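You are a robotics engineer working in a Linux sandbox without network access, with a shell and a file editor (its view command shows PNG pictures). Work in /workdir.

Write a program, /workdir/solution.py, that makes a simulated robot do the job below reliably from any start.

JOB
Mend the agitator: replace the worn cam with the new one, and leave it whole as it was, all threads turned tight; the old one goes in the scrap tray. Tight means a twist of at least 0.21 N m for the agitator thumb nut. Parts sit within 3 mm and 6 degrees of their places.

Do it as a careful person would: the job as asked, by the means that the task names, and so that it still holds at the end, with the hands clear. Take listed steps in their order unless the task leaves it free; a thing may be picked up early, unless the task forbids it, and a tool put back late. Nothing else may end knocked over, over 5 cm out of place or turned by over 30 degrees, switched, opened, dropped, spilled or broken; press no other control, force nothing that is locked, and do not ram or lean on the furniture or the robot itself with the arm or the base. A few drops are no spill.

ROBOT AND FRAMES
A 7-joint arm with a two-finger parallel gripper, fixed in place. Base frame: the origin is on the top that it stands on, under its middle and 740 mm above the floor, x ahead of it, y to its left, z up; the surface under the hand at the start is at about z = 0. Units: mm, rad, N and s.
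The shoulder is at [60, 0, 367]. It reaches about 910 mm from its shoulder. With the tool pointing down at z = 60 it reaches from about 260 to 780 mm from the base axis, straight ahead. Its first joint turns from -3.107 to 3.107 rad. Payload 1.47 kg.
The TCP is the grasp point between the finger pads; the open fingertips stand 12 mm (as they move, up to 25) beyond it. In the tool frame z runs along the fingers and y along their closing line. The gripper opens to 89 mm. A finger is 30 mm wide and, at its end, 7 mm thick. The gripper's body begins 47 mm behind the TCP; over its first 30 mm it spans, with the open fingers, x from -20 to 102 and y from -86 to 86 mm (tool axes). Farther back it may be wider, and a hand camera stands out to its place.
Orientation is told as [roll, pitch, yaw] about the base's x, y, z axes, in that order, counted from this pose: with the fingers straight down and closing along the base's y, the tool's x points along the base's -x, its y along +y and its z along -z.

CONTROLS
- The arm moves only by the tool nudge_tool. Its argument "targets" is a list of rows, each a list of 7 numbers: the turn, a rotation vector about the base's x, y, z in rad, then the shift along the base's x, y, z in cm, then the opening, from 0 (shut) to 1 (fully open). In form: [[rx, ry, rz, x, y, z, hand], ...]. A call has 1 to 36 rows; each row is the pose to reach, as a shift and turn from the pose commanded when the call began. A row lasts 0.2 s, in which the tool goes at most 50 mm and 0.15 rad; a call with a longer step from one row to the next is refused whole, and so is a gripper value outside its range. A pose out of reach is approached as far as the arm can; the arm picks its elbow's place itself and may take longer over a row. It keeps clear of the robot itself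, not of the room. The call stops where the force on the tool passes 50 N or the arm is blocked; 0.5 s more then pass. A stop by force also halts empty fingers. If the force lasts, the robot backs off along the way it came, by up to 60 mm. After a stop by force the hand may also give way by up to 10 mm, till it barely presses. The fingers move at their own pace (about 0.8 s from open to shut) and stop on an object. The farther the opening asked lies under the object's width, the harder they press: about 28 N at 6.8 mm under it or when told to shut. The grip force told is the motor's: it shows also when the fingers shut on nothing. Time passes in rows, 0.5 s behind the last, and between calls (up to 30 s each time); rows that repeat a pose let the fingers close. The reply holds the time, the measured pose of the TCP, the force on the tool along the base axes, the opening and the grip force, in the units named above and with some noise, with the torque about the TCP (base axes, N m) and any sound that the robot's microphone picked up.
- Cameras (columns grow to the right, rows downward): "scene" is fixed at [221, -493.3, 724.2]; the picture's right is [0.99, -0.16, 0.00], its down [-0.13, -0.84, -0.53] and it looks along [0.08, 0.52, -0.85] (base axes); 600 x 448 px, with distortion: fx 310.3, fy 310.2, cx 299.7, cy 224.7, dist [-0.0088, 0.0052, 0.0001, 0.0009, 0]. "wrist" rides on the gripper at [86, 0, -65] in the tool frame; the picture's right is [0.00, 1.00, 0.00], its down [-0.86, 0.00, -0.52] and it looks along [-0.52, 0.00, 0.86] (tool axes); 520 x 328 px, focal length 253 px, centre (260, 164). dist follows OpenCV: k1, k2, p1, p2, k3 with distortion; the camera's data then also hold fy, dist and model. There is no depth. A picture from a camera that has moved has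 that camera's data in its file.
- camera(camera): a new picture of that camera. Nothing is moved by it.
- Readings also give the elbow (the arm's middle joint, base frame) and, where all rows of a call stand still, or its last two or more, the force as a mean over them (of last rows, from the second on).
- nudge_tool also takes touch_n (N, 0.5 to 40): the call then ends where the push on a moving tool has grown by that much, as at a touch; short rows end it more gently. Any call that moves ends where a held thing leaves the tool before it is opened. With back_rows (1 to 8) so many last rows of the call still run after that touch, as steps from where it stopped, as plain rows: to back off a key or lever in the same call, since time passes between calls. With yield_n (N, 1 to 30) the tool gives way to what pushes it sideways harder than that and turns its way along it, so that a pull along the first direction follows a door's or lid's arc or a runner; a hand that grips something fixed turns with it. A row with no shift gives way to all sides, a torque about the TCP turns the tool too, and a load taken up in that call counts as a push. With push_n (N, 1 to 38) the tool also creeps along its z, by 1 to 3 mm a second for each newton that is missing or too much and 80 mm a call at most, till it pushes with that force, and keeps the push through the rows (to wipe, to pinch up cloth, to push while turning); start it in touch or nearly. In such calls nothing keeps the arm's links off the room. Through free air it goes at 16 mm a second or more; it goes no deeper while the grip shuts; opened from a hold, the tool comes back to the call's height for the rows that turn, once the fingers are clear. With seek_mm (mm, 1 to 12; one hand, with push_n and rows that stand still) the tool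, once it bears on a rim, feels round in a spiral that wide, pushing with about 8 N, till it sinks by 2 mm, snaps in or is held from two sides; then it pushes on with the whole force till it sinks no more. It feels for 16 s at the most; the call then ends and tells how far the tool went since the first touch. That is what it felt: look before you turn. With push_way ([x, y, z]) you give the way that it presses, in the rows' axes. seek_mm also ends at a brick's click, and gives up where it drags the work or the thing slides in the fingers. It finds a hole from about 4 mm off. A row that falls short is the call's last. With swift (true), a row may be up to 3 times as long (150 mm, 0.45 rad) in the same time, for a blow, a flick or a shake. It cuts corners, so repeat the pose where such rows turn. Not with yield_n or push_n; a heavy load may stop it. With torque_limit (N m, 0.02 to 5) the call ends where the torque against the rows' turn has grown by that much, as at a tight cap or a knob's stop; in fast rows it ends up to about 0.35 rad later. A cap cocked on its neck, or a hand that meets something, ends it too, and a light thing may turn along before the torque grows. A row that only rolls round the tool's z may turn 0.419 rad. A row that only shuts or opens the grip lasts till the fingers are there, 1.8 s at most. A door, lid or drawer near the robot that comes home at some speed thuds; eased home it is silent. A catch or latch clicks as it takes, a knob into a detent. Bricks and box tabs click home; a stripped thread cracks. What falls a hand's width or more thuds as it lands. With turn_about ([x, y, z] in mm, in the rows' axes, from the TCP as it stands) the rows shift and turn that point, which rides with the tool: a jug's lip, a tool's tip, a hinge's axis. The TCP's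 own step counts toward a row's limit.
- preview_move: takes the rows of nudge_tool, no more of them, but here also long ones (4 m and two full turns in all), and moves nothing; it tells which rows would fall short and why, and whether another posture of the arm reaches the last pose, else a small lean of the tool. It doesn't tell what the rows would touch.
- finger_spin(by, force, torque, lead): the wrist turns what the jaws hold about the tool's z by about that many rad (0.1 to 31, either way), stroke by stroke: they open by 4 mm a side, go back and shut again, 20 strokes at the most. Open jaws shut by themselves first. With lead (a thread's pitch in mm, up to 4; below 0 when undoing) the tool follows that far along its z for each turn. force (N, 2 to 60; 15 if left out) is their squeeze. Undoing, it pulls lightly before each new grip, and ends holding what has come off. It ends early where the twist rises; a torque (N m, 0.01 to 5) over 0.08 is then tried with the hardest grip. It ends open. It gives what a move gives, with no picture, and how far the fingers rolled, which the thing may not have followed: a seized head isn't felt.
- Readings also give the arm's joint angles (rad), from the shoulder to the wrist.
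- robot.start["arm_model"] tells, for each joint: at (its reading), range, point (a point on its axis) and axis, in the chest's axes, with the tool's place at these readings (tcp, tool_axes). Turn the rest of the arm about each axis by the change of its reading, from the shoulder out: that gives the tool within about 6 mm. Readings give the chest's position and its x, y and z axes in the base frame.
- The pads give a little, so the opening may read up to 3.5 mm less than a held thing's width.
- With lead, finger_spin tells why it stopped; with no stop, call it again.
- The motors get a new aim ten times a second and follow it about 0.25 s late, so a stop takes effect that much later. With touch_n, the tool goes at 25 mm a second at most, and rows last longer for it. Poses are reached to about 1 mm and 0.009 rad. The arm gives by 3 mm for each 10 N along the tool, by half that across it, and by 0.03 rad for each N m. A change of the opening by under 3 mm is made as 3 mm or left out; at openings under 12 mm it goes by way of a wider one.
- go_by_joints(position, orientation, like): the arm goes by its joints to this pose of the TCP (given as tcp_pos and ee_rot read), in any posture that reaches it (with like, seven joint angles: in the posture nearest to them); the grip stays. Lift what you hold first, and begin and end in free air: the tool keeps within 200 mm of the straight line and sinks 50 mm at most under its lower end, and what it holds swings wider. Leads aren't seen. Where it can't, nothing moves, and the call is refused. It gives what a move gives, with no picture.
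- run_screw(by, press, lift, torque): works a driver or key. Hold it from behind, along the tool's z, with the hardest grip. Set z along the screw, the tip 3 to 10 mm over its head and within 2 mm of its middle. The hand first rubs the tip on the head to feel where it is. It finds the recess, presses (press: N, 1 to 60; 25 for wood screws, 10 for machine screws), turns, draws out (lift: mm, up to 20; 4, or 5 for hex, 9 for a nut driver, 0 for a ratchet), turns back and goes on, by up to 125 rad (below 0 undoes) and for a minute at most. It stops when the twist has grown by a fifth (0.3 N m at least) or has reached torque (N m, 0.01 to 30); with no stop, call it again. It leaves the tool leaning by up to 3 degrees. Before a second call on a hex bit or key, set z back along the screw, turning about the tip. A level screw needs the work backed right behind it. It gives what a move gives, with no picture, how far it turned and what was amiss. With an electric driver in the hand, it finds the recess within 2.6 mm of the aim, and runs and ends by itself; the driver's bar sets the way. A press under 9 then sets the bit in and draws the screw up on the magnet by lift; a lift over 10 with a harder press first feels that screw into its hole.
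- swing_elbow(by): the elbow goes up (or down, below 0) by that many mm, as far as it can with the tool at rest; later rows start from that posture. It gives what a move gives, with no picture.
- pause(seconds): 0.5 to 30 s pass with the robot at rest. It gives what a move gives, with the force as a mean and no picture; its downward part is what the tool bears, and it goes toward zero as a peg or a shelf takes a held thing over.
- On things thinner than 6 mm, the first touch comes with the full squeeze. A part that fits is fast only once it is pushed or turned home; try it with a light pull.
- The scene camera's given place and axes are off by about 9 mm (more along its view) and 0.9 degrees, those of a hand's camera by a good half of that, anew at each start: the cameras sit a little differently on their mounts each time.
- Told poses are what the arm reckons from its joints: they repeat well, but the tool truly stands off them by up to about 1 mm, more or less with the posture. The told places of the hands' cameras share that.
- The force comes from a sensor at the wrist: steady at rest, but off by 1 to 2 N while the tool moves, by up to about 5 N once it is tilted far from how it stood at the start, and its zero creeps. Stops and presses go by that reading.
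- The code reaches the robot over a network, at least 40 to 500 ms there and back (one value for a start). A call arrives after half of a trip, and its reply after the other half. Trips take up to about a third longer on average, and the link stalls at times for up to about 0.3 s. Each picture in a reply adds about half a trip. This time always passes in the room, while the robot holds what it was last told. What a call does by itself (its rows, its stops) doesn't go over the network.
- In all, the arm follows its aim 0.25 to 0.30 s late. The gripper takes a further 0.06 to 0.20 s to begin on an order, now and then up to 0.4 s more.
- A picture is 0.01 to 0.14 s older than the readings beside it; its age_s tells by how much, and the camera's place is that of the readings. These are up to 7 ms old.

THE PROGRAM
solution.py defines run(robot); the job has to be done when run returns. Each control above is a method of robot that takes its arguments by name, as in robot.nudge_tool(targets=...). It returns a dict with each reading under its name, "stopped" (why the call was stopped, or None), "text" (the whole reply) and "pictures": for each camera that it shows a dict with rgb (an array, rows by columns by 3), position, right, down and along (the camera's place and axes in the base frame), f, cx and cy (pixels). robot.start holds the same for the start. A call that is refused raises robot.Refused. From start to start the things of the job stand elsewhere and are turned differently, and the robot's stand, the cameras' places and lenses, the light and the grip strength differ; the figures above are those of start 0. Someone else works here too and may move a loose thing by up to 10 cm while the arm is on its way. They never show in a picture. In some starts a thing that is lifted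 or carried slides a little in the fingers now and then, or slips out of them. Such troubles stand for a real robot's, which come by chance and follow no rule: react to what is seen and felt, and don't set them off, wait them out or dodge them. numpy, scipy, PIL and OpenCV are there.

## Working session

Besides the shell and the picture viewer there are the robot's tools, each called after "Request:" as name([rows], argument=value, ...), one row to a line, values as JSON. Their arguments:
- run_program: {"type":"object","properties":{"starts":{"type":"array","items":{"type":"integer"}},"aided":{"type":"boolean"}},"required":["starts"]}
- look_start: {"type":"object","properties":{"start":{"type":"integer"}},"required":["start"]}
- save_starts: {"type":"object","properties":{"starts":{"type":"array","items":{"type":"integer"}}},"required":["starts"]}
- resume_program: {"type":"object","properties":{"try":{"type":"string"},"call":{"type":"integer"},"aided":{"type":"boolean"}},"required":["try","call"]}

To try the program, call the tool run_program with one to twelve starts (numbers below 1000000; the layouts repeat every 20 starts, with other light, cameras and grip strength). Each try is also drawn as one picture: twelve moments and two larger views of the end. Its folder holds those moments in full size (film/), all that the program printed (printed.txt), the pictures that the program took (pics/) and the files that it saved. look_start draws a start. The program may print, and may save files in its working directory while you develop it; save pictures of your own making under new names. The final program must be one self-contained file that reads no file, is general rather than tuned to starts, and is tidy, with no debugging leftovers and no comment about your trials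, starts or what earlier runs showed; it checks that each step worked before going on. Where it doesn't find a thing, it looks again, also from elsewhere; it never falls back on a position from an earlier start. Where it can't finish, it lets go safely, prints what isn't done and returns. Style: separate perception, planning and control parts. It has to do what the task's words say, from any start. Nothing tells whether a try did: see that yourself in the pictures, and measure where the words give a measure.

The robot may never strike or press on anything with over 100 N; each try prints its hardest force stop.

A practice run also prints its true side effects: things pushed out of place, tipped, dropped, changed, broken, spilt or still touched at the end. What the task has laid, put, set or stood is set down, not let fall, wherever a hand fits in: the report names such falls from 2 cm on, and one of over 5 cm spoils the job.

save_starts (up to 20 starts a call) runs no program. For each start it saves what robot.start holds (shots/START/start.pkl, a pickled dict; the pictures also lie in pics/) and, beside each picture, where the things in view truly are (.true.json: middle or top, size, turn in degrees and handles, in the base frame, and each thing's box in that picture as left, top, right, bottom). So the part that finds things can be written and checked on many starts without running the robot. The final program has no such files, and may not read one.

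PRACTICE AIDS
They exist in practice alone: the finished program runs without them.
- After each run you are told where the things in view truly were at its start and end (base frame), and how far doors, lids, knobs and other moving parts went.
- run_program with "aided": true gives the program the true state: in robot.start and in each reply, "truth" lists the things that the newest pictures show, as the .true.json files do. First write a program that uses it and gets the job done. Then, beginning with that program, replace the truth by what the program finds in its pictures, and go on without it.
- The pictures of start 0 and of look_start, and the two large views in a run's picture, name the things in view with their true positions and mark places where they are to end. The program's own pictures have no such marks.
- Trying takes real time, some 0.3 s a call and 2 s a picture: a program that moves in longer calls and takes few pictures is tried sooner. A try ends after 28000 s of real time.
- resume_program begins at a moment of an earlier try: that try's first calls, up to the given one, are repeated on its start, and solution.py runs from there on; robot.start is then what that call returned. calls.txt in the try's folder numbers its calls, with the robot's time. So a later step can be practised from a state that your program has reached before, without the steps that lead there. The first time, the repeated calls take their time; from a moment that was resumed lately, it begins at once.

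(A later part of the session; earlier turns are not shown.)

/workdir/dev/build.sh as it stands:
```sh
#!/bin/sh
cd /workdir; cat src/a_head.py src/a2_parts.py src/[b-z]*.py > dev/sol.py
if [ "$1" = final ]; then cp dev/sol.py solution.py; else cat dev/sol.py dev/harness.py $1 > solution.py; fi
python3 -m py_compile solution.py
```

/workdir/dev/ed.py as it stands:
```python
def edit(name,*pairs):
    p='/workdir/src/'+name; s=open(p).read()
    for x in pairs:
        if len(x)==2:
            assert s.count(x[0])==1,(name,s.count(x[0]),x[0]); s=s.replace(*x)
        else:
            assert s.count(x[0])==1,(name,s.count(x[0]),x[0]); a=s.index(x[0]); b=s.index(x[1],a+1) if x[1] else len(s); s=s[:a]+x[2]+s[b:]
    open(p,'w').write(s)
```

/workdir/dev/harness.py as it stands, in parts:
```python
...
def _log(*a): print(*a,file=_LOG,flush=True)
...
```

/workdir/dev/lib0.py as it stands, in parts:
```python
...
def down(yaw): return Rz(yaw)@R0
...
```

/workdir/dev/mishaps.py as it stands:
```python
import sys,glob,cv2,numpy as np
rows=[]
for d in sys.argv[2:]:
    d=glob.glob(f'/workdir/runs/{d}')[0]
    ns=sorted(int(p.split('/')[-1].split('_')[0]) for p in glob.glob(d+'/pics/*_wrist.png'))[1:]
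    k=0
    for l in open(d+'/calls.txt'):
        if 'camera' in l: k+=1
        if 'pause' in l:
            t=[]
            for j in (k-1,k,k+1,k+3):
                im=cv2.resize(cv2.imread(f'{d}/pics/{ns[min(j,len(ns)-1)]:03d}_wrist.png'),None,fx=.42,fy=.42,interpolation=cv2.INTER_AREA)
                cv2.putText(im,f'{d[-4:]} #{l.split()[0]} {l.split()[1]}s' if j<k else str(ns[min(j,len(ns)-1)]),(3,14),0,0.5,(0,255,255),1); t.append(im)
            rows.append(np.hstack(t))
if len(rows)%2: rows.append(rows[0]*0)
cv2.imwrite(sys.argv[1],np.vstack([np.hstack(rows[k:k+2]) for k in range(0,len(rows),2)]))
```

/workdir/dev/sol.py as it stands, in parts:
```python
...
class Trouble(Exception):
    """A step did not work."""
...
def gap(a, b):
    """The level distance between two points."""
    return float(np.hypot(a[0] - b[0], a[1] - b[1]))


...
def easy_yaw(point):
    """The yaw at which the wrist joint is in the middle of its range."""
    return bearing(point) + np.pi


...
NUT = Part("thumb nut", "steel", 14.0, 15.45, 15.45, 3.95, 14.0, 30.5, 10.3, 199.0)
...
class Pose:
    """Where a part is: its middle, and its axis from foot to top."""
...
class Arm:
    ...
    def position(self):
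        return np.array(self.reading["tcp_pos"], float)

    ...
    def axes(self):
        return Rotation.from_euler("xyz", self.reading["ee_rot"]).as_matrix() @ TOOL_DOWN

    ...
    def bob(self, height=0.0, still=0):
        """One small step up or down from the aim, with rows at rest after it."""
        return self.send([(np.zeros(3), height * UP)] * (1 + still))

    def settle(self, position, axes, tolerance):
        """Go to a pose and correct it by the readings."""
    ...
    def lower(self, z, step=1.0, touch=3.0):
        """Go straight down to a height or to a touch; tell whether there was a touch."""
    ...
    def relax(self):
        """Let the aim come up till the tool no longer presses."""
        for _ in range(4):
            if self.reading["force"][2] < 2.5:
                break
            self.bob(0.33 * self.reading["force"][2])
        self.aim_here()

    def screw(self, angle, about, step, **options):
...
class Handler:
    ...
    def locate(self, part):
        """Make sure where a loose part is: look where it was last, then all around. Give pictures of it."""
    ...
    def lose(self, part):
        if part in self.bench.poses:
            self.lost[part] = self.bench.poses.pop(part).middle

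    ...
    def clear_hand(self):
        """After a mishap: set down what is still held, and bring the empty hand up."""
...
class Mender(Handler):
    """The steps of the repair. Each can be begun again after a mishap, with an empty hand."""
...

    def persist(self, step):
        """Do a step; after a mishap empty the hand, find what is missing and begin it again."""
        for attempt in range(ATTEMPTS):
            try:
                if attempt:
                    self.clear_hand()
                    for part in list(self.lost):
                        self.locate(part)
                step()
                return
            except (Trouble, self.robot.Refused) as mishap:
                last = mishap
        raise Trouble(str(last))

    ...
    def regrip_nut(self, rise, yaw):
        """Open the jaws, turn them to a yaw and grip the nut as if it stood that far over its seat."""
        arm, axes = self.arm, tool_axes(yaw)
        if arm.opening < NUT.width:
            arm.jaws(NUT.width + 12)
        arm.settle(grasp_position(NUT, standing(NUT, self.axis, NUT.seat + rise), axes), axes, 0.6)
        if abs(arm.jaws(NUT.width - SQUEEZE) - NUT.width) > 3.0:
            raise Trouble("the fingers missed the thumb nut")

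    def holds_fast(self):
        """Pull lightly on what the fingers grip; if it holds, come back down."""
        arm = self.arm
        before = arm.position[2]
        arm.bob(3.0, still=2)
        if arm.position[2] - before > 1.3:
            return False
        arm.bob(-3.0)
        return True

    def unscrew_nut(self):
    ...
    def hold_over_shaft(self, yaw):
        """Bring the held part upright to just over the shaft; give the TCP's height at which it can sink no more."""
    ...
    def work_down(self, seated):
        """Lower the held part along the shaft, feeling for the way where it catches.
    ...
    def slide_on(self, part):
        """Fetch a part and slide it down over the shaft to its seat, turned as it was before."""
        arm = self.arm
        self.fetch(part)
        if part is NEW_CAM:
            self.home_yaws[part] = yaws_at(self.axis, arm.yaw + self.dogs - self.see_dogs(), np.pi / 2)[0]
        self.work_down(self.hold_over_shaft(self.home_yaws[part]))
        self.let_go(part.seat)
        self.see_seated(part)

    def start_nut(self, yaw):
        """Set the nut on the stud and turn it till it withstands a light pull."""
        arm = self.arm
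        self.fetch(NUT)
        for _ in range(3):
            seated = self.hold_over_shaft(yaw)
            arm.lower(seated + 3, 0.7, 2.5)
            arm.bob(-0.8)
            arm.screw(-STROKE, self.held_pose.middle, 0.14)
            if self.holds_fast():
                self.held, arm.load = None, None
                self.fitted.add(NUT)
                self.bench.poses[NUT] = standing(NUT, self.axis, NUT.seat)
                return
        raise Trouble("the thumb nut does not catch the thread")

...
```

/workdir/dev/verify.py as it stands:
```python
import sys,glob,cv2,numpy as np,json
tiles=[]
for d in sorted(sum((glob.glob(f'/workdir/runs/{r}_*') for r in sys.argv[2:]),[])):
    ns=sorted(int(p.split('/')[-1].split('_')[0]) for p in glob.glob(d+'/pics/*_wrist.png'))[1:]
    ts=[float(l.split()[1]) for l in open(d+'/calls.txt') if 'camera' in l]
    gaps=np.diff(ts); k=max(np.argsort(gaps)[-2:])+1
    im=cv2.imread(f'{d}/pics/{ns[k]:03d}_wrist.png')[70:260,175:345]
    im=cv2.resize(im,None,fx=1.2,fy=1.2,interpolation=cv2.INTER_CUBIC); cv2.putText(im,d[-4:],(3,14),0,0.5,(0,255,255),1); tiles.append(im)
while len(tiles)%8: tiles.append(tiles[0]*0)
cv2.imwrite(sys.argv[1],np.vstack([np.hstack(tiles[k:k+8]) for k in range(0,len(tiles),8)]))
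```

```bash
cd /workdir/dev && python3 - <<'E'
from ed import edit
edit('f_job.py',
('''        """Pull lightly on what the fingers grip; if it holds, come back down."""
        arm = self.arm
        before = arm.position[2]
        arm.bob(3.0, still=2)
        if arm.position[2] - before > 1.3:
            return False
        arm.bob(-3.0)
        return True
''','''        """Pull lightly on what the fingers grip, till it follows or the pull is felt; if it holds, come back down."""
        arm = self.arm
        before, aim = arm.position[2], arm.aim[2]
        for step in (3.0, 1.2, 1.2, 1.2):
            arm.bob(step, still=2)
            if arm.position[2] - before > 1.3:
                return False
            if arm.reading["force"][2] < -3.5:
                break
        arm.bob(aim - arm.aim[2])
        return True
'''),
('''            raise Trouble("the fingers missed the thumb nut")
''','''            self.lose(NUT)
            raise Trouble("the fingers missed the thumb nut")
'''),
('''                    self.clear_hand()
                    for part in list(self.lost):
                        self.locate(part)
                step()
''','''                    self.recover()
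                step()
'''),
('''    def persist(self, step):
        """Do a step; after a mishap empty the hand, find what is missing and begin it again."""
''','''    def recover(self):
        """Empty the hand and find what is missing; a part that has left the shaft is no longer fitted."""
        self.clear_hand()
        for part in list(self.lost):
            self.locate(part)
        self.fitted = {part for part in self.fitted if gap(self.bench.poses[part].middle, self.axis) < 4.0}

    def persist(self, step):
        """Do a step, and begin it again after a mishap."""
'''),
('''        self.work_down(self.hold_over_shaft(self.home_yaws[part]))
''','''        self.work_down(self.hold_over_shaft(self.home_yaws.get(part, easy_yaw(self.axis))))
'''),
('''        """Set the nut on the stud and turn it till it withstands a light pull."""
''','''        """Set the nut on the stud, anew if it jams there, and turn it till it withstands a light pull."""
'''),
('''        for _ in range(3):
            seated = self.hold_over_shaft(yaw)
            arm.lower(seated + 3, 0.7, 2.5)
''','''        for _ in range(4):
            seated = self.hold_over_shaft(yaw)
            arm.lower(seated + 3, 0.7, 2.5)
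            if np.linalg.norm(arm.reading["force"]) > 9.0:
                continue
'''))
E
cat > gym3.py <<'E'

_hos=Mender.hold_over_shaft; _CNT={}
def _h(s,yaw):
    z=_hos(s,yaw); part=s.held; _CNT[part]=_CNT.get(part,0)+1
    if _CNT[part]==1:
        rng=np.random.default_rng(int(abs(s.arm.reading['time'])*10))
        d=rng.choice([-1,1])*rng.uniform(2.5,6.5); way=s.arm.axes[:,0]
        _log('@@@ SHIFT',part.name,d)
        s.arm.settle(s.arm.position+d*way,s.arm.axes,0.4); s.grip=Pose(s.grip.middle-[d,0,0],s.grip.axis)
    return z
Mender.hold_over_shaft=_h
E
cd ..; dev/build.sh; awk 'length>120' dev/sol.py; cat dev/sum.sh
```

```text
#!/bin/sh
# condensed per-run events
cd /workdir; for d in runs/$1*; do echo "$d: $(grep -E 'TROUBLE|passed its limit|= find_(in_hand|standing) .* None|thud' $d/log.txt | sed -E 's/!!! TROUBLE Trouble //; s/^#([0-9]+) t([0-9]+).*(thud|passed its limit at [0-9]+).*/#\1 \3/; s/ +/ /g; s/ [0-9.]+s.*//; s/>(approach|travel|move).*//' | cut -c1-90 | tr '\n' ';')"; done
for d in runs/$1*; do echo -n "${d##*t}:$(grep -o 'q3 [-0-9.]*' $d/log.txt | awk '{a=$2<0?-$2:$2; if(a>m)m=a} END{print m}')/$(grep -c straighten $d/log.txt)/$(grep -c 'fall short\|out of reach\|REFUSED' $d/log.txt) "; done; echo
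```

Request:
run_program(starts=[2022], aided=true)

```text
start 2022: the program ran to its end; ended at 834 s after 478 calls; force stops 0; side effects: none; picture: runs/064_start2022/film.png
truly, at the start (base frame, mm): agitator base middle [318.0, -560.0, 86.0], turned -90.0 degrees; agitator auger middle [318.0, -560.0, 131.0], turned -90.0 degrees; new cam middle [232.0, -766.0, 17.0], turned -20.0 degrees; softener cup middle [318.0, -560.0, 214.0], turned -90.0 degrees; scrap top [279.0, -259.0, 4.0], turned -55.0 degrees
truly, at the end (base frame, mm): agitator base middle [318.0, -560.0, 86.0], turned -90.0 degrees; agitator auger middle [319.0, -560.0, 131.0], turned -90.0 degrees; softener cup middle [319.0, -560.0, 214.0], turned -89.0 degrees; worn cam middle [283.0, -259.0, 21.0], turned -31.0 degrees; scrap top [279.0, -259.0, 4.0], turned -55.0 degrees
The agitator is mended.
```

```bash
cd /workdir && dev/sum.sh 064; grep -c "holds_fast>bob" runs/064*/log.txt; grep -c "= holds_fast" runs/064*/log.txt; dev/build.sh dev/gym3.py
```

```text
runs/064_start2022:  = find_standing new cam None | TRUE [139.0, -748.0, 17.0] y-19.0 t0;
2022:0.789/1/0 
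19
10
```

Request:
run_program(starts=[260,261,262,263,264,265], aided=true)

```text
start 260: the program ran to its end; ended at 1016 s after 568 calls; force stops 0; side effects: none; picture: runs/065_start260/film.png
truly, at the start (base frame, mm): agitator base middle [318.0, -160.0, 86.0], turned -90.0 degrees; agitator auger middle [318.0, -160.0, 131.0], turned -90.0 degrees; new cam middle [342.0, -390.0, 17.0], turned 63.0 degrees; softener cup middle [318.0, -160.0, 214.0], turned -90.0 degrees; scrap top [231.0, 85.0, 4.0], turned -97.0 degrees
truly, at the end (base frame, mm): agitator base middle [318.0, -160.0, 86.0], turned -90.0 degrees; agitator auger middle [318.0, -160.0, 131.0], turned -90.0 degrees; softener cup middle [318.0, -160.0, 214.0], turned -85.0 degrees; worn cam middle [234.0, 84.0, 21.0], turned -47.0 degrees; scrap top [231.0, 85.0, 4.0], turned -97.0 degrees; scrap tray middle [231.0, 85.0, 15.0], turned -97.0 degrees
The agitator is mended.

start 261: the program ran to its end; ended at 859 s after 514 calls; force stops 0; side effects: none; picture: runs/065_start261/film.png
truly, at the start (base frame, mm): agitator base middle [268.0, 490.0, 86.0], turned -90.0 degrees; agitator auger middle [268.0, 490.0, 131.0], turned -90.0 degrees; new cam middle [287.0, 322.0, 17.0], turned -179.0 degrees; softener cup middle [268.0, 490.0, 214.0], turned -90.0 degrees; scrap top [118.0, 713.0, 4.0], turned -61.0 degrees
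truly, at the end (base frame, mm): agitator base middle [268.0, 490.0, 86.0], turned -90.0 degrees; agitator auger middle [267.0, 491.0, 131.0], turned -90.0 degrees; softener cup middle [267.0, 491.0, 214.0], turned -92.0 degrees; worn cam middle [127.0, 700.0, 21.0], turned -96.0 degrees; scrap top [118.0, 713.0, 4.0], turned -61.0 degrees; scrap tray middle [118.0, 713.0, 15.0], turned -61.0 degrees
The agitator is mended.

start 262: the program ran to its end; ended at 1122 s after 676 calls; force stops 0; side effects: none; picture: runs/065_start262/film.png
truly, at the start (base frame, mm): agitator base middle [318.0, -560.0, 86.0], turned -90.0 degrees; agitator auger middle [318.0, -560.0, 131.0], turned -90.0 degrees; new cam middle [232.0, -766.0, 17.0], turned -20.0 degrees; softener cup middle [318.0, -560.0, 214.0], turned -90.0 degrees; scrap top [279.0, -259.0, 4.0], turned -55.0 degrees; scrap tray middle [279.0, -259.0, 15.0], turned -55.0 degrees
truly, at the end (base frame, mm): agitator base middle [318.0, -560.0, 86.0], turned -90.0 degrees; agitator auger middle [318.0, -561.0, 131.0], turned -91.0 degrees; softener cup middle [318.0, -561.0, 214.0], turned -125.0 degrees; worn cam middle [283.0, -259.0, 21.0], turned -41.0 degrees; scrap top [279.0, -259.0, 4.0], turned -55.0 degrees
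The agitator is mended.

start 263: the program ran to its end; ended at 948 s after 471 calls; force stops 0; side effects: none; picture: runs/065_start263/film.png
truly, at the start (base frame, mm): agitator base middle [490.0, -268.0, 86.0], turned -180.0 degrees; agitator auger middle [490.0, -268.0, 131.0], turned -180.0 degrees; new cam middle [309.0, -202.0, 17.0], turned -31.0 degrees; softener cup middle [490.0, -268.0, 214.0], turned -180.0 degrees; scrap top [755.0, -163.0, 4.0], turned 161.0 degrees
truly, at the end (base frame, mm): agitator base middle [490.0, -268.0, 86.0], turned -180.0 degrees; agitator auger middle [490.0, -269.0, 131.0], turned 180.0 degrees; softener cup middle [490.0, -269.0, 214.0], turned -177.0 degrees; worn cam middle [754.0, -164.0, 21.0], turned -50.0 degrees; scrap top [755.0, -163.0, 4.0], turned 161.0 degrees; leaflet middle [250.0, -528.0, 133.0], turned 174.0 degrees; scrap tray middle [755.0, -163.0, 15.0], turned 161.0 degrees
The agitator is mended.

start 264: the program ran to its end; ended at 854 s after 496 calls; force stops 0; side effects: none; picture: runs/065_start264/film.png
truly, at the start (base frame, mm): agitator base middle [465.0, 16.0, 86.0], turned -135.0 degrees; agitator auger middle [465.0, 16.0, 131.0], turned -135.0 degrees; new cam middle [309.0, -146.0, 17.0], turned -114.0 degrees; softener cup middle [465.0, 16.0, 214.0], turned -135.0 degrees; scrap top [720.0, 259.0, 4.0], turned -111.0 degrees
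truly, at the end (base frame, mm): agitator base middle [465.0, 16.0, 86.0], turned -135.0 degrees; agitator auger middle [466.0, 16.0, 131.0], turned -135.0 degrees; softener cup middle [466.0, 16.0, 214.0], turned -134.0 degrees; worn cam middle [722.0, 258.0, 21.0], turned -141.0 degrees
The agitator is mended.

start 265: the program ran to its end; ended at 985 s after 576 calls; force stops 0; side effects: none; picture: runs/065_start265/film.png
truly, at the start (base frame, mm): agitator base middle [460.0, 318.0, 86.0], turned 0.0 degrees; agitator auger middle [460.0, 318.0, 131.0], turned 0.0 degrees; new cam middle [711.0, 167.0, 17.0], turned -67.0 degrees; softener cup middle [460.0, 318.0, 214.0], turned 0.0 degrees; scrap top [222.0, 393.0, 4.0], turned 35.0 degrees
truly, at the end (base frame, mm): agitator base middle [460.0, 318.0, 86.0], turned 0.0 degrees; agitator auger middle [460.0, 318.0, 131.0], turned 0.0 degrees; softener cup middle [460.0, 318.0, 214.0], turned -2.0 degrees; worn cam middle [222.0, 394.0, 21.0], turned 31.0 degrees; scrap top [222.0, 393.0, 4.0], turned 35.0 degrees; scrap tray middle [222.0, 393.0, 15.0], turned 35.0 degrees
The agitator is mended.
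```

```bash
cd /workdir && dev/sum.sh 065; for d in runs/065*; do grep "@@@" $d/log.txt | awk '{printf "%s %.1f; ", $(NF-1), $NF}'; echo; done
```

```text
runs/065_start260: a part slipped out of the fingers slide_on>work_down>push>take_reply;
runs/065_start261: a part slipped out of the fingers slide_on>_h>hold_over_shaft;
runs/065_start262: #129 thud;a part slipped out of the fingers remove>park>set_down;a part slipped out of the fingers scrap_worn_cam>lift_off>draw_up>rise; = find_standing softener cup None | TRUE [462.0, -353.0, 38.0] y-73.0 t0;
runs/065_start263: #284 thud;a part slipped out of the fingers screw_nut>start_nut>_h>hold_over_shaft;
runs/065_start264: the fingers missed the thumb nut screw_nut>start_nut>fetch>pick_up>close_on;
runs/065_start265: 
260:0.963/5/0 261:0.483/1/0 262:1.213/5/11 263:2.037/2/0 264:0.588/0/0 265:0.639/1/4 
cam -2.6; seal 2.7; nut -5.9; cup -5.8; 
cam -5.2; seal 4.9; nut 2.8; cup 6.1; 
cam -5.5; seal -2.6; nut -2.7; cup 5.0; 
cam -5.7; seal 4.5; nut -4.7; cup 6.2; 
cam 2.9; seal 6.2; nut -3.2; cup -5.7; 
cam -3.6; seal 4.4; nut -6.1; cup -5.9; 
```

```bash
cd /workdir && for s in 260 261; do echo == $s; grep -A22 "@@@ SHIFT thumb" runs/065_start$s/log.txt | grep -v "settle\|PIC\|travel" | cut -c1-150 | sed 's/screw_nut>//; s/start_nut>//; s/q3 .* q7 [-0-9.]*//; s/ t[0-9.]* / /; s/ w[0-9./]*.*q3.*//'; done; echo == 264; grep -B12 "TROUBLE" runs/065_start264/log.txt | cut -c1-200 | sed 's/screw_nut>start_nut>fetch>//; s/q3 .* q7 [-0-9.]*//'; echo == 260; grep -B4 "TROUBLE" runs/065_start260/log.txt | cut -c1-260 | sed 's/q3 .* q7 [-0-9.]*//'
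```

```text
== 260
@@@ SHIFT thumb nut -5.935091737285704
#447 lower p[317.9, -165.4, 236.7] y-1.806 F[0.3, 0.1, 0.0] Mz0.0 w30.4/27.5  STOP in row 8: the force o
#448 bob p[317.9, -165.4, 236.7] y-1.806 F[0.1, -0.1, 0.0] Mz0.0 w30.4/28.0  
#449 screw p[321.7, -156.0, 236.6] y0.709 F[-0.4, 0.2, 3.4] Mz0.01 w30.4/28.1  
#450 holds_fast>bob p[321.8, -156.1, 238.3] y0.712 F[-0.1, -0.2, -1.1] Mz0.0 w30.4/27.6  
   = holds_fast  False   0.0s 
#455 _h>hold_over_shaft>look>bob p[317.6, -165.2, 259.8] y-1.806 F[-0.2, 0.0, -0.8] Mz0.0 w30.4/28.2  
   = find_in_hand thumb nut [ 316.85 -165.87  235.53] ax[ 0. -0.  1.] | TRUE [318.0, -165.0, 237.0] y41.0 err [-1.15 -0.87 -1.47] 0.6s 
== 261
@@@ SHIFT thumb nut 2.8095179686574148
#398 lower p[264.0, 491.2, 233.4] y-0.091 F[0.2, -0.5, 0.6] Mz-0.01 w30.4/28.4  STOP in row 9: the force 
#399 bob p[264.0, 491.2, 233.4] y-0.091 F[0.2, -0.6, 0.4] Mz-0.02 w30.4/28.0  
#400 screw p[268.7, 489.6, 232.8] y2.423 F[-0.3, 4.8, -0.2] Mz0.02 w30.4/27.9  
#401 holds_fast>bob p[268.8, 489.6, 232.8] y2.423 F[0.9, 7.5, -4.2] Mz0.02 w30.4/28.2  
#402 holds_fast>bob p[268.8, 489.6, 232.8] y2.423 F[0.1, 5.3, -0.4] Mz0.01 w30.4/27.5  
   = holds_fast  True   0.0s 
#403 regrip_nut>jaws>bob p[268.8, 489.6, 232.8] y2.419 F[0.4, -0.2, 0.1] Mz0.0 w42.8/0.1  
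#406 regrip_nut>jaws>bob p[267.0, 490.3, 228.2] y-0.084 F[-0.8, 0.1, 0.1] Mz-0.01 w30.4/28.2  
#407 screw p[268.2, 489.9, 227.6] y2.429 F[-2.4, 1.6, -0.3] Mz0.02 w30.4/27.5  
#408 regrip_nut>jaws>bob p[269.2, 489.4, 227.4] y2.427 F[0.4, -0.2, 0.0] Mz-0.02 w42.8/0.1  
#412 regrip_nut>jaws>bob p[267.8, 490.2, 228.4] y-0.082 F[0.2, -0.3, -0.1] Mz-0.01 w30.4/27.8  
== 264
#279 PREVIEW pick_up>approach>can_reach every row is in reach
#280 t466.5 pick_up>approach>travel>fly>move p[608.6, -66.8, 121.2] y2.693 F[0.1, 0.8, -0.5] Mz-0.01 w57.0/0.0  
#281 t467.3 pick_up>approach>travel>fly>move p[636.6, -78.8, 120.8] y2.695 F[0.0, 1.1, -0.5] Mz-0.01 w57.0/0.1  
#282 t468.4 pick_up>approach>travel>move p[636.0, -79.7, 52.7] y2.693 F[0.1, 0.8, -0.5] Mz-0.01 w57.0/0.0  
   = approach  Plan(c-2.5 [636.36 -79.67  28.34] yaw2.69 lean-0.00 o56)   0.4s 
#283 t469.2 pick_up>look>bob p[636.0, -79.5, 52.3] y2.693 F[0.0, 1.0, -0.3] Mz-0.01 w57.0/0.0  
#284 PIC 35 pick_up>look
   = find_standing thumb nut [636.27 -79.34   7.  ] ax[0. 0. 1.] | TRUE [636.0, -79.0, 7.0] y-133.0 t0 err [ 0.27 -0.34  0.  ] 0.0s sc0.87
   = fit_pose thumb nut [636.1  -79.42   6.71] ax[-0.  0.  1.] | TRUE [636.0, -79.0, 7.0] y-133.0 t0 err [ 0.1  -0.42 -0.29] 0.0s 
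#285 t470.2 pick_up>reach_round>settle>move p[636.5, -79.4, 47.5] y2.693 F[0.0, 0.7, -0.4] Mz-0.01 w57.0/0.1  
#286 t472.4 pick_up>reach_round>lower p[636.4, -79.9, 27.9] y2.693 F[0.3, 0.8, -0.3] Mz0.0 w57.0/0.1  
#287 t474.0 pick_up>close_on>jaws>bob p[636.4, -79.8, 28.0] y2.693 F[0.2, 0.8, -0.4] Mz0.0 w18.9/0.1  
!!! TROUBLE Trouble the fingers missed the thumb nut pick_up>close_on
== 260
#339 t566.5 slide_on>work_down>lower p[320.4, -159.7, 235.6] y2.817 F[-0.2, 0.0, 0.0] Mz0.0 w34.7/27.6  STOP in row 5: the force on the tool changed by as much as was asked; th
#340 t572.3 slide_on>work_down>push p[318.9, -160.6, 227.2] y2.817 F[-0.3, -0.1, 0.5] Mz0.0 w34.7/27.6  STOP in row 4: it sank and bears again, or is held from two sides; the c the tool went since the first touch: [-1.5, -1.0, -8.4]
#341 t573.6 slide_on>work_down>lower p[319.0, -160.6, 227.1] y2.817 F[0.0, -0.1, -0.4] Mz-0.01 w34.7/27.9  STOP in row 3: the force on the tool changed by as much as was asked; th
#342 t576.3 slide_on>work_down>push p[321.3, -155.8, 224.6] y2.813 F[-0.1, 0.3, 0.7] Mz-0.01 w23.2/0.0  STOP in row 4: the held thing left the tool; the commanded pose is now t the tool went since the first touch: [0.6, 2.0, -0.3]
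!!! TROUBLE Trouble a part slipped out of the fingers slide_on>work_down>push>take_reply
```

```bash
cd /workdir && cat > dev/gym4.py <<'E'

_hos=Mender.hold_over_shaft; _hf=Mender.holds_fast; _CNT={}
def _h(s,yaw):
    z=_hos(s,yaw); part=s.held; _CNT[part]=_CNT.get(part,0)+1
    if _CNT[part]==1 and part is NUT:
        d=6.5; way=s.arm.axes[:,0]; _CNT['lie']=True
        _log('@@@ SHIFT',part.name,d)
        s.arm.settle(s.arm.position+d*way,s.arm.axes,0.4); s.grip=Pose(s.grip.middle-[d,0,0],s.grip.axis)
    return z
def _f(s): return _CNT.pop('lie',False) or _hf(s)
Mender.hold_over_shaft=_h; Mender.holds_fast=_f
E
dev/build.sh dev/gym4.py
```

```text
(no output)
```

Request:
run_program(starts=[266,267,268,269], aided=true)

```text
start 266: the program ran to its end; ended at 971 s after 521 calls; force stops 0; side effects: none; picture: runs/066_start266/film.png
truly, at the start (base frame, mm): agitator base middle [409.0, 41.0, 86.0], turned -45.0 degrees; agitator auger middle [409.0, 41.0, 131.0], turned -45.0 degrees; new cam middle [546.0, -171.0, 17.0], turned -2.0 degrees; softener cup middle [409.0, 41.0, 214.0], turned -45.0 degrees; scrap top [255.0, 326.0, 4.0], turned -58.0 degrees
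truly, at the end (base frame, mm): agitator base middle [409.0, 41.0, 86.0], turned -45.0 degrees; agitator auger middle [409.0, 41.0, 131.0], turned -45.0 degrees; softener cup middle [409.0, 41.0, 214.0], turned -44.0 degrees; worn cam middle [255.0, 326.0, 21.0], turned 20.0 degrees; scrap top [255.0, 326.0, 4.0], turned -58.0 degrees
The agitator is mended.

start 267: the program ran to its end; ended at 1560 s after 870 calls; force stops 0; side effects: none; picture: runs/066_start267/film.png
truly, at the start (base frame, mm): agitator base middle [460.0, 318.0, 86.0], turned 0.0 degrees; agitator auger middle [460.0, 318.0, 131.0], turned 0.0 degrees; new cam middle [692.0, 188.0, 17.0], turned -18.0 degrees; softener cup middle [460.0, 318.0, 214.0], turned 0.0 degrees; scrap top [126.0, 343.0, 4.0], turned 0.0 degrees; scrap tray middle [126.0, 343.0, 15.0], turned 0.0 degrees
truly, at the end (base frame, mm): agitator base middle [460.0, 318.0, 86.0], turned 0.0 degrees; agitator auger middle [461.0, 318.0, 131.0], turned 0.0 degrees; softener cup middle [461.0, 318.0, 214.0], turned -4.0 degrees; worn cam middle [137.0, 343.0, 21.0], turned 41.0 degrees; scrap top [126.0, 343.0, 4.0], turned 0.0 degrees
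The agitator is mended.

start 268: the program ran to its end; ended at 1104 s after 627 calls; force stops 0; side effects: none; picture: runs/066_start268/film.png
truly, at the start (base frame, mm): agitator base middle [536.0, 228.0, 86.0], turned -135.0 degrees; agitator auger middle [536.0, 228.0, 131.0], turned -135.0 degrees; new cam middle [324.0, 144.0, 17.0], turned -36.0 degrees; softener cup middle [536.0, 228.0, 214.0], turned -135.0 degrees; scrap top [624.0, 494.0, 4.0], turned -171.0 degrees
truly, at the end (base frame, mm): agitator base middle [536.0, 227.0, 86.0], turned -135.0 degrees; agitator auger middle [536.0, 228.0, 131.0], turned -135.0 degrees; softener cup middle [536.0, 228.0, 214.0], turned -135.0 degrees; worn cam middle [611.0, 480.0, 21.0], turned -103.0 degrees; scrap top [624.0, 500.0, 4.0], turned -174.0 degrees; scrap tray middle [624.0, 500.0, 15.0], turned -174.0 degrees
The agitator is mended.

start 269: the program ran to its end; ended at 1129 s after 566 calls; force stops 0; side effects: none; picture: runs/066_start269/film.png
truly, at the start (base frame, mm): agitator base middle [510.0, 268.0, 86.0], turned 0.0 degrees; agitator auger middle [510.0, 268.0, 131.0], turned 0.0 degrees; new cam middle [795.0, 69.0, 17.0], turned -61.0 degrees; softener cup middle [510.0, 268.0, 214.0], turned 0.0 degrees; scrap top [266.0, 173.0, 4.0], turned 23.0 degrees
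truly, at the end (base frame, mm): agitator base middle [510.0, 268.0, 86.0], turned 0.0 degrees; agitator auger middle [510.0, 268.0, 131.0], turned 0.0 degrees; softener cup middle [510.0, 268.0, 214.0], turned -4.0 degrees; worn cam middle [277.0, 183.0, 21.0], turned 58.0 degrees; scrap top [266.0, 173.0, 4.0], turned 23.0 degrees; scrap tray middle [266.0, 173.0, 15.0], turned 23.0 degrees
The agitator is mended.
```

```bash
cd /workdir && dev/sum.sh 066
```

```text
runs/066_start266: a part slipped out of the fingers slide_on>fetch>pick_up>draw_up>rise;the arm does not reach its aim screw_nut>regrip_nut>settle;#338 thud;the fingers missed the thumb nut screw_nut>regrip_nut;
runs/066_start267: a part slipped out of the fingers remove>lift_off>draw_up>rise;#337 thud;a part slipped out of the fingers slide_on>_h>hold_over_shaft;#441 thud;the fingers missed the thumb nut screw_nut>regrip_nut;
runs/066_start268: #306 thud;the fingers missed the thumb nut screw_nut>regrip_nut;!!! TROUBLE NoWay the arm finds no way to take the thumb nut screw_nut>start_nut>fetch>pic;!!! TROUBLE NoWay the arm finds no way to take the thumb nut screw_nut>start_nut>fetch>pic;
runs/066_start269: #133 thud;a part slipped out of the fingers remove>park>set_down;a part slipped out of the fingers screw_nut>start_nut>_h>hold_over_shaft;a part slipped out of the fingers screw_nut>start_nut>_h>hold_over_shaft;
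266:0.831/1/0 267:1.869/8/6 268:0.997/4/2 269:2.03/1/0 
```

```bash
cd /workdir && cat > dev/gym5.py <<'E'

_rg=Mender.regrip_nut; _CNT={}
def _r(s,rise,yaw):
    _rg(s,rise,yaw); k=rise==0.8; _CNT[k]=_CNT.get(k,0)+1
    if _CNT[k]==(2 if k else 5):
        s.lose(NUT); raise Trouble('@@@ forced miss')
Mender.regrip_nut=_r
E
dev/build.sh dev/gym5.py
```

```text
(no output)
```

Request:
run_program(starts=[270,271,272], aided=true)

```text
start 270: the program ran to its end; ended at 911 s after 561 calls; force stops 0; side effects: none; picture: runs/067_start270/film.png
truly, at the start (base frame, mm): agitator base middle [409.0, 41.0, 86.0], turned -45.0 degrees; agitator auger middle [409.0, 41.0, 131.0], turned -45.0 degrees; new cam middle [561.0, -266.0, 17.0], turned -54.0 degrees; softener cup middle [409.0, 41.0, 214.0], turned -45.0 degrees; scrap top [221.0, 271.0, 4.0], turned -51.0 degrees
truly, at the end (base frame, mm): agitator base middle [409.0, 41.0, 86.0], turned -45.0 degrees; agitator auger middle [409.0, 41.0, 131.0], turned -45.0 degrees; softener cup middle [409.0, 41.0, 214.0], turned -45.0 degrees; worn cam middle [221.0, 271.0, 21.0], turned 22.0 degrees; scrap top [221.0, 271.0, 4.0], turned -51.0 degrees
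The agitator is mended.

start 271: the program ran to its end; ended at 957 s after 496 calls; force stops 0; side effects: none; picture: runs/067_start271/film.png
truly, at the start (base frame, mm): agitator base middle [338.0, -30.0, 86.0], turned -45.0 degrees; agitator auger middle [338.0, -30.0, 131.0], turned -45.0 degrees; new cam middle [387.0, -265.0, 17.0], turned -69.0 degrees; softener cup middle [338.0, -30.0, 214.0], turned -45.0 degrees; scrap top [171.0, 247.0, 4.0], turned -66.0 degrees
truly, at the end (base frame, mm): agitator base middle [338.0, -30.0, 86.0], turned -45.0 degrees; agitator auger middle [339.0, -30.0, 131.0], turned -44.0 degrees; softener cup middle [339.0, -30.0, 214.0], turned -46.0 degrees; worn cam middle [171.0, 246.0, 21.0], turned 12.0 degrees; scrap top [171.0, 247.0, 4.0], turned -66.0 degrees
The agitator is mended.

start 272: the program ran to its end; ended at 894 s after 488 calls; force stops 0; side effects: none; picture: runs/067_start272/film.png
truly, at the start (base frame, mm): agitator base middle [318.0, -260.0, 86.0], turned -90.0 degrees; agitator auger middle [318.0, -260.0, 131.0], turned -90.0 degrees; new cam middle [320.0, -448.0, 17.0], turned 163.0 degrees; softener cup middle [318.0, -260.0, 214.0], turned -90.0 degrees; scrap top [414.0, 11.0, 4.0], turned -102.0 degrees
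truly, at the end (base frame, mm): agitator base middle [318.0, -260.0, 86.0], turned -90.0 degrees; agitator auger middle [319.0, -260.0, 131.0], turned -90.0 degrees; softener cup middle [319.0, -260.0, 214.0], turned -90.0 degrees; worn cam middle [413.0, 9.0, 21.0], turned -34.0 degrees; scrap top [414.0, 11.0, 4.0], turned -102.0 degrees
The agitator is mended.
```

```bash
cd /workdir && dev/sum.sh 067; grep -h "find_anyhow\|forced" runs/067*/log.txt | cut -c1-150 | head -40
```

```text
runs/067_start270: @@@ forced miss remove>lift_off>unscrew_nut>_r; = find_standing seal None | TRUE [477.0, 245.0, 5.0] y-12.0 t0;@@@ forced miss screw_nut>_r;
runs/067_start271: @@@ forced miss remove>lift_off>unscrew_nut>_r;@@@ forced miss screw_nut>_r;
runs/067_start272: @@@ forced miss remove>lift_off>unscrew_nut>_r;@@@ forced miss screw_nut>_r;
270:1.129/5/0 271:1.009/3/0 272:0.483/0/0 
!!! TROUBLE Trouble @@@ forced miss remove>lift_off>unscrew_nut>_r
   = find_anyhow thumb nut (0.625, [410.29  41.98 209.23] ax[ 0.02 -0.02  1.  ]) | TRUE [409.0, 41.0, 209.0] y101.0 t0  1.9s 
   = find_anyhow thumb nut (0.847, [409.65  41.54 209.6 ] ax[-0.05 -0.   -1.  ]) | TRUE [409.0, 41.0, 209.0] y101.0 t0  2.2s 
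   = find_anyhow seal (0.265, [409.97  41.43 192.55] ax[-0.04  0.36 -0.93]) | TRUE [409.0, 41.0, 195.0] y-45.0 t0  2.1s 
   = find_anyhow seal (0.139, [394.57 268.04   3.27] ax[-0.79 -0.53  0.31]) | TRUE [477.0, 245.0, 5.0] y-12.0 t0  2.2s 
   = find_anyhow seal (0.757, [478.08 246.79   6.34] ax[-0.01  0.05 -1.  ]) | TRUE [477.0, 245.0, 5.0] y-12.0 t0  2.1s 
   = find_anyhow seal (0.857, [478.66 245.01   4.95] ax[0.01 0.01 1.  ]) | TRUE [477.0, 245.0, 5.0] y-12.0 t0  2.2s 
   = find_anyhow thumb nut (0.532, [477.3  243.45   3.77] ax[0.23 0.26 0.94]) | TRUE [525.0, 201.0, 7.0] y24.0 t0  2.1s 
!!! TROUBLE Trouble @@@ forced miss screw_nut>_r
   = find_anyhow thumb nut (0.629, [410.06  41.86 210.66] ax[-0.02 -0.01 -1.  ]) | TRUE [409.0, 41.0, 211.0] y43.0 t0  2.0s 
   = find_anyhow thumb nut (0.827, [409.7   41.88 211.03] ax[-0.01  0.03 -1.  ]) | TRUE [409.0, 41.0, 211.0] y43.0 t0  2.1s 
   = find_anyhow seal (0.245, [411.37  40.83 194.53] ax[ 0.01  0.28 -0.96]) | TRUE [409.0, 41.0, 195.0] y15.0 t0  1.9s 
!!! TROUBLE Trouble @@@ forced miss remove>lift_off>unscrew_nut>_r
   = find_anyhow thumb nut (0.661, [338.06 -29.58 209.54] ax[ 0.   -0.01  1.  ]) | TRUE [338.0, -30.0, 209.0] y100.0 t0  2.0s 
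   = find_anyhow thumb nut (0.890, [337.92 -29.66 209.73] ax[-0.01 -0.02  1.  ]) | TRUE [338.0, -30.0, 209.0] y100.0 t0  2.2s 
   = find_anyhow seal (0.297, [337.42 -30.03 193.08] ax[-0.05  0.33 -0.94]) | TRUE [338.0, -30.0, 195.0] y-45.0 t0  2.0s 
!!! TROUBLE Trouble @@@ forced miss screw_nut>_r
   = find_anyhow thumb nut (0.668, [337.71 -29.65 211.09] ax[-0.    0.01 -1.  ]) | TRUE [338.0, -30.0, 211.0] y30.0 t0  2.0s 
   = find_anyhow thumb nut (0.867, [338.01 -29.62 211.15] ax[-0.01 -0.02  1.  ]) | TRUE [338.0, -30.0, 211.0] y30.0 t0  2.2s 
   = find_anyhow seal (0.346, [344.51 -30.39 196.23] ax[ 0.75 -0.12 -0.65]) | TRUE [338.0, -30.0, 195.0] y-8.0 t0  2.1s 
!!! TROUBLE Trouble @@@ forced miss remove>lift_off>unscrew_nut>_r
   = find_anyhow thumb nut (0.631, [ 316.74 -259.86  209.51] ax[ 0.01 -0.01  1.  ]) | TRUE [318.0, -260.0, 209.0] y52.0 t0  2.0s 
   = find_anyhow thumb nut (0.838, [ 318.01 -259.66  210.3 ] ax[ 0.09 -0.01 -1.  ]) | TRUE [318.0, -260.0, 209.0] y52.0 t0  2.2s 
   = find_anyhow seal (0.264, [ 316.85 -259.53  209.65] ax[ 0.04  0.04 -1.  ]) | TRUE [318.0, -260.0, 195.0] y-90.0 t0  2.2s 
!!! TROUBLE Trouble @@@ forced miss screw_nut>_r
   = find_anyhow thumb nut (0.667, [ 316.88 -259.71  211.23] ax[ 0.   -0.01  1.  ]) | TRUE [318.0, -260.0, 211.0] y-9.0 t0  2.0s 
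   = find_anyhow thumb nut (0.849, [ 317.07 -259.04  212.08] ax[ 0.03 -0.06  1.  ]) | TRUE [318.0, -260.0, 211.0] y-9.0 t0  2.2s 
   = find_anyhow seal (0.252, [ 317.45 -261.73  195.57] ax[ 0.19  0.11 -0.97]) | TRUE [318.0, -260.0, 195.0] y-92.0 t0  2.0s 
```

```bash
cd /workdir && dev/build.sh final && cp solution.py keep/solution_068.py && rm -rf keep/src_068 && cp -r src keep/src_068; awk 'length>120' solution.py; python3 - <<'E'
import ast,re,collections
s=open('/workdir/solution.py').read(); t=ast.parse(s)
names=set()
for n in ast.walk(t):
    if isinstance(n,(ast.FunctionDef,ast.ClassDef)): names.add(n.name)
    if isinstance(n,(ast.Import,ast.ImportFrom)): names|={a.asname or a.name for a in n.names}
for n in t.body:
    if isinstance(n,ast.Assign): names|={x.id for tg in n.targets for x in ast.walk(tg) if isinstance(x,ast.Name)}
c=collections.Counter(re.findall(r'\w+',s))
print('unused:',[n for n in names if c[n]<2])
E
grep -n -i "trial\|debug\|truth\|earlier run\|TODO\|start [0-9]" solution.py
```

```text
unused: []
```

Request:
run_program(starts=[3000,3001,3002,3003,3004,3005,3006,3007,3008,3009])

```text
start 3000: the program ran to its end; ended at 718 s after 397 calls; force stops 0; side effects: none; picture: runs/068_start3000/film.png
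truly, at the start (base frame, mm): agitator base middle [318.0, -160.0, 86.0], turned -90.0 degrees; agitator auger middle [318.0, -160.0, 131.0], turned -90.0 degrees; new cam middle [342.0, -390.0, 17.0], turned 63.0 degrees; softener cup middle [318.0, -160.0, 214.0], turned -90.0 degrees; scrap top [231.0, 85.0, 4.0], turned -97.0 degrees
truly, at the end (base frame, mm): agitator base middle [318.0, -160.0, 86.0], turned -90.0 degrees; agitator auger middle [319.0, -160.0, 131.0], turned -90.0 degrees; softener cup middle [319.0, -160.0, 214.0], turned -89.0 degrees; worn cam middle [230.0, 85.0, 21.0], turned -50.0 degrees; scrap top [231.0, 85.0, 4.0], turned -97.0 degrees; scrap tray middle [231.0, 85.0, 15.0], turned -97.0 degrees
The agitator is mended.

start 3001: the program ran to its end; ended at 709 s after 403 calls; force stops 0; side effects: none; picture: runs/068_start3001/film.png
truly, at the start (base frame, mm): agitator base middle [268.0, 490.0, 86.0], turned -90.0 degrees; agitator auger middle [268.0, 490.0, 131.0], turned -90.0 degrees; new cam middle [287.0, 322.0, 17.0], turned -179.0 degrees; softener cup middle [268.0, 490.0, 214.0], turned -90.0 degrees; scrap top [119.0, 713.0, 4.0], turned -61.0 degrees
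truly, at the end (base frame, mm): agitator base middle [268.0, 490.0, 86.0], turned -90.0 degrees; agitator auger middle [268.0, 491.0, 131.0], turned -90.0 degrees; softener cup middle [268.0, 491.0, 214.0], turned -90.0 degrees; worn cam middle [129.0, 701.0, 21.0], turned -77.0 degrees; scrap top [119.0, 713.0, 4.0], turned -61.0 degrees; scrap tray middle [119.0, 713.0, 15.0], turned -61.0 degrees
The agitator is mended.

start 3002: the program ran to its end; ended at 724 s after 426 calls; force stops 0; side effects: none; picture: runs/068_start3002/film.png
truly, at the start (base frame, mm): agitator base middle [318.0, -560.0, 86.0], turned -90.0 degrees; agitator auger middle [318.0, -560.0, 131.0], turned -90.0 degrees; new cam middle [232.0, -766.0, 17.0], turned -20.0 degrees; softener cup middle [318.0, -560.0, 214.0], turned -90.0 degrees; scrap top [279.0, -259.0, 4.0], turned -55.0 degrees
truly, at the end (base frame, mm): agitator base middle [318.0, -560.0, 86.0], turned -90.0 degrees; agitator auger middle [318.0, -560.0, 131.0], turned -90.0 degrees; softener cup middle [318.0, -560.0, 214.0], turned -90.0 degrees; worn cam middle [281.0, -260.0, 21.0], turned -86.0 degrees; scrap top [279.0, -259.0, 4.0], turned -55.0 degrees
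The agitator is mended.

start 3003: the program ran to its end; ended at 834 s after 435 calls; force stops 0; side effects: none; picture: runs/068_start3003/film.png
truly, at the start (base frame, mm): agitator base middle [490.0, -268.0, 86.0], turned -180.0 degrees; agitator auger middle [490.0, -268.0, 131.0], turned -180.0 degrees; new cam middle [309.0, -202.0, 17.0], turned -31.0 degrees; softener cup middle [490.0, -268.0, 214.0], turned -180.0 degrees; scrap top [755.0, -163.0, 4.0], turned 161.0 degrees
truly, at the end (base frame, mm): agitator base middle [490.0, -268.0, 86.0], turned -180.0 degrees; agitator auger middle [490.0, -268.0, 131.0], turned 180.0 degrees; softener cup middle [490.0, -268.0, 214.0], turned 178.0 degrees; worn cam middle [753.0, -163.0, 21.0], turned -104.0 degrees; scrap top [755.0, -163.0, 4.0], turned 161.0 degrees; leaflet middle [250.0, -528.0, 133.0], turned 174.0 degrees
The agitator is mended.

start 3004: the program ran to its end; ended at 3825 s after 2591 calls; force stops 0; side effects: ag seal on the floor; picture: runs/068_start3004/film.png
truly, at the start (base frame, mm): agitator base middle [465.0, 15.0, 86.0], turned -135.0 degrees; agitator auger middle [465.0, 15.0, 131.0], turned -135.0 degrees; new cam middle [309.0, -147.0, 17.0], turned -114.0 degrees; softener cup middle [465.0, 15.0, 214.0], turned -135.0 degrees; scrap top [720.0, 259.0, 4.0], turned -111.0 degrees
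truly, at the end (base frame, mm): agitator base middle [465.0, 15.0, 86.0], turned -135.0 degrees; agitator auger middle [465.0, 15.0, 131.0], turned -135.0 degrees; new cam middle [466.0, 16.0, 173.0], turned -49.0 degrees; agitator thumb nut middle [636.0, -79.0, 7.0], turned -134.0 degrees; softener cup middle [626.0, 130.0, 38.0], turned -123.0 degrees; worn cam middle [722.0, 257.0, 21.0], turned -140.0 degrees; scrap top [720.0, 259.0, 4.0], turned -111.0 degrees
Stopped: the seal was not found. Not done: put the seal back; tighten the thumb nut; press the softener cup home.

start 3005: the program ran to its end; ended at 823 s after 449 calls; force stops 0; side effects: none; picture: runs/068_start3005/film.png
truly, at the start (base frame, mm): agitator base middle [460.0, 318.0, 86.0], turned 0.0 degrees; agitator auger middle [460.0, 318.0, 131.0], turned 0.0 degrees; new cam middle [711.0, 167.0, 17.0], turned -67.0 degrees; softener cup middle [460.0, 318.0, 214.0], turned 0.0 degrees; scrap top [222.0, 393.0, 4.0], turned 35.0 degrees
truly, at the end (base frame, mm): agitator base middle [460.0, 318.0, 86.0], turned 0.0 degrees; agitator auger middle [460.0, 318.0, 131.0], turned 2.0 degrees; softener cup middle [460.0, 318.0, 214.0], turned 0.0 degrees; worn cam middle [222.0, 392.0, 21.0], turned 67.0 degrees; scrap top [222.0, 393.0, 4.0], turned 35.0 degrees; scrap tray middle [222.0, 393.0, 15.0], turned 35.0 degrees
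The agitator is mended.

start 3006: the program ran to its end; ended at 1188 s after 575 calls; force stops 0; side effects: none; picture: runs/068_start3006/film.png
truly, at the start (base frame, mm): agitator base middle [409.0, 41.0, 86.0], turned -45.0 degrees; agitator auger middle [409.0, 41.0, 131.0], turned -45.0 degrees; new cam middle [546.0, -171.0, 17.0], turned -2.0 degrees; softener cup middle [409.0, 41.0, 214.0], turned -45.0 degrees; scrap top [255.0, 326.0, 4.0], turned -58.0 degrees
truly, at the end (base frame, mm): agitator base middle [409.0, 41.0, 86.0], turned -45.0 degrees; agitator auger middle [409.0, 41.0, 131.0], turned -45.0 degrees; softener cup middle [409.0, 41.0, 214.0], turned -70.0 degrees; worn cam middle [260.0, 323.0, 21.0], turned 20.0 degrees; scrap top [255.0, 326.0, 4.0], turned -58.0 degrees
The agitator is mended.

start 3007: the program ran to its end; ended at 925 s after 451 calls; force stops 0; side effects: none; picture: runs/068_start3007/film.png
truly, at the start (base frame, mm): agitator base middle [460.0, 318.0, 86.0], turned 0.0 degrees; agitator auger middle [460.0, 318.0, 131.0], turned 0.0 degrees; new cam middle [692.0, 188.0, 17.0], turned -18.0 degrees; softener cup middle [460.0, 318.0, 214.0], turned 0.0 degrees; scrap top [126.0, 343.0, 4.0], turned 0.0 degrees
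truly, at the end (base frame, mm): agitator base middle [460.0, 318.0, 86.0], turned 0.0 degrees; agitator auger middle [460.0, 318.0, 131.0], turned 0.0 degrees; softener cup middle [460.0, 318.0, 214.0], turned 1.0 degrees; worn cam middle [127.0, 343.0, 21.0], turned 43.0 degrees; scrap top [126.0, 343.0, 4.0], turned 0.0 degrees
The agitator is mended.

start 3008: the program ran to its end; ended at 826 s after 509 calls; force stops 0; side effects: none; picture: runs/068_start3008/film.png
truly, at the start (base frame, mm): agitator base middle [536.0, 228.0, 86.0], turned -135.0 degrees; agitator auger middle [536.0, 228.0, 131.0], turned -135.0 degrees; new cam middle [324.0, 144.0, 17.0], turned -36.0 degrees; softener cup middle [536.0, 228.0, 214.0], turned -135.0 degrees; scrap top [624.0, 495.0, 4.0], turned -171.0 degrees
truly, at the end (base frame, mm): agitator base middle [536.0, 228.0, 86.0], turned -135.0 degrees; agitator auger middle [536.0, 228.0, 131.0], turned -135.0 degrees; softener cup middle [536.0, 228.0, 214.0], turned -137.0 degrees; worn cam middle [612.0, 478.0, 21.0], turned -67.0 degrees; scrap top [624.0, 495.0, 4.0], turned -171.0 degrees; scrap tray middle [624.0, 495.0, 15.0], turned -171.0 degrees
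The agitator is mended.

start 3009: the program ran to its end; ended at 806 s after 417 calls; force stops 0; side effects: none; picture: runs/068_start3009/film.png
truly, at the start (base frame, mm): agitator base middle [510.0, 268.0, 86.0], turned 0.0 degrees; agitator auger middle [510.0, 268.0, 131.0], turned 0.0 degrees; new cam middle [795.0, 69.0, 17.0], turned -61.0 degrees; softener cup middle [510.0, 268.0, 214.0], turned 0.0 degrees; scrap top [266.0, 173.0, 4.0], turned 23.0 degrees
truly, at the end (base frame, mm): agitator base middle [510.0, 268.0, 86.0], turned 0.0 degrees; agitator auger middle [510.0, 268.0, 131.0], turned 0.0 degrees; softener cup middle [510.0, 268.0, 214.0], turned 0.0 degrees; worn cam middle [278.0, 181.0, 21.0], turned 57.0 degrees; scrap top [266.0, 173.0, 4.0], turned 23.0 degrees; scrap tray middle [266.0, 173.0, 15.0], turned 23.0 degrees
The agitator is mended.
```

```bash
cd /workdir; grep -c pause runs/068_*/calls.txt | sed 's/.*start//; s/.calls.txt//' | tr '\n' ' '; grep -n pause runs/068_start3004/calls.txt; n=$(grep -n pause runs/068_start3004/calls.txt | head -1 | cut -d: -f1); sed -n "$((n-14)),$((n+3))p" runs/068_start3004/calls.txt | awk '{printf "%s:%s:%s ", $1,$2,substr($4,1,3)}'; python3 dev/verify.py pics/verify.png 068; python3 dev/mishaps.py pics/mis.png $(grep -l pause runs/068_*/calls.txt | cut -d/ -f2)
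```

```text
3000:0 3001:0 3002:0 3003:0 3004:6 3005:0 3006:0 3007:1 3008:0 3009:0 254:254 439.9 s pause
747:747 1157.0 s pause
1188:1188 1785.4 s pause
1603:1603 2392.9 s pause
2133:2133 3141.2 s pause
2588:2588 3823.0 s pause
240:422.1:nud 241:423.7:nud 242:424.9:nud 243:425.8:nud 244:425.9:cam 245:426.9:nud 246:428.7:nud 247:429.5:nud 248:431.2:nud 249:432.0:nud 250:432.1:cam 251:433.5:nud 252:435.5:nud 253:437.3:nud 254:439.9:pau 255:441.4:nud 256:442.6:nud 257:443.2:pre 
```

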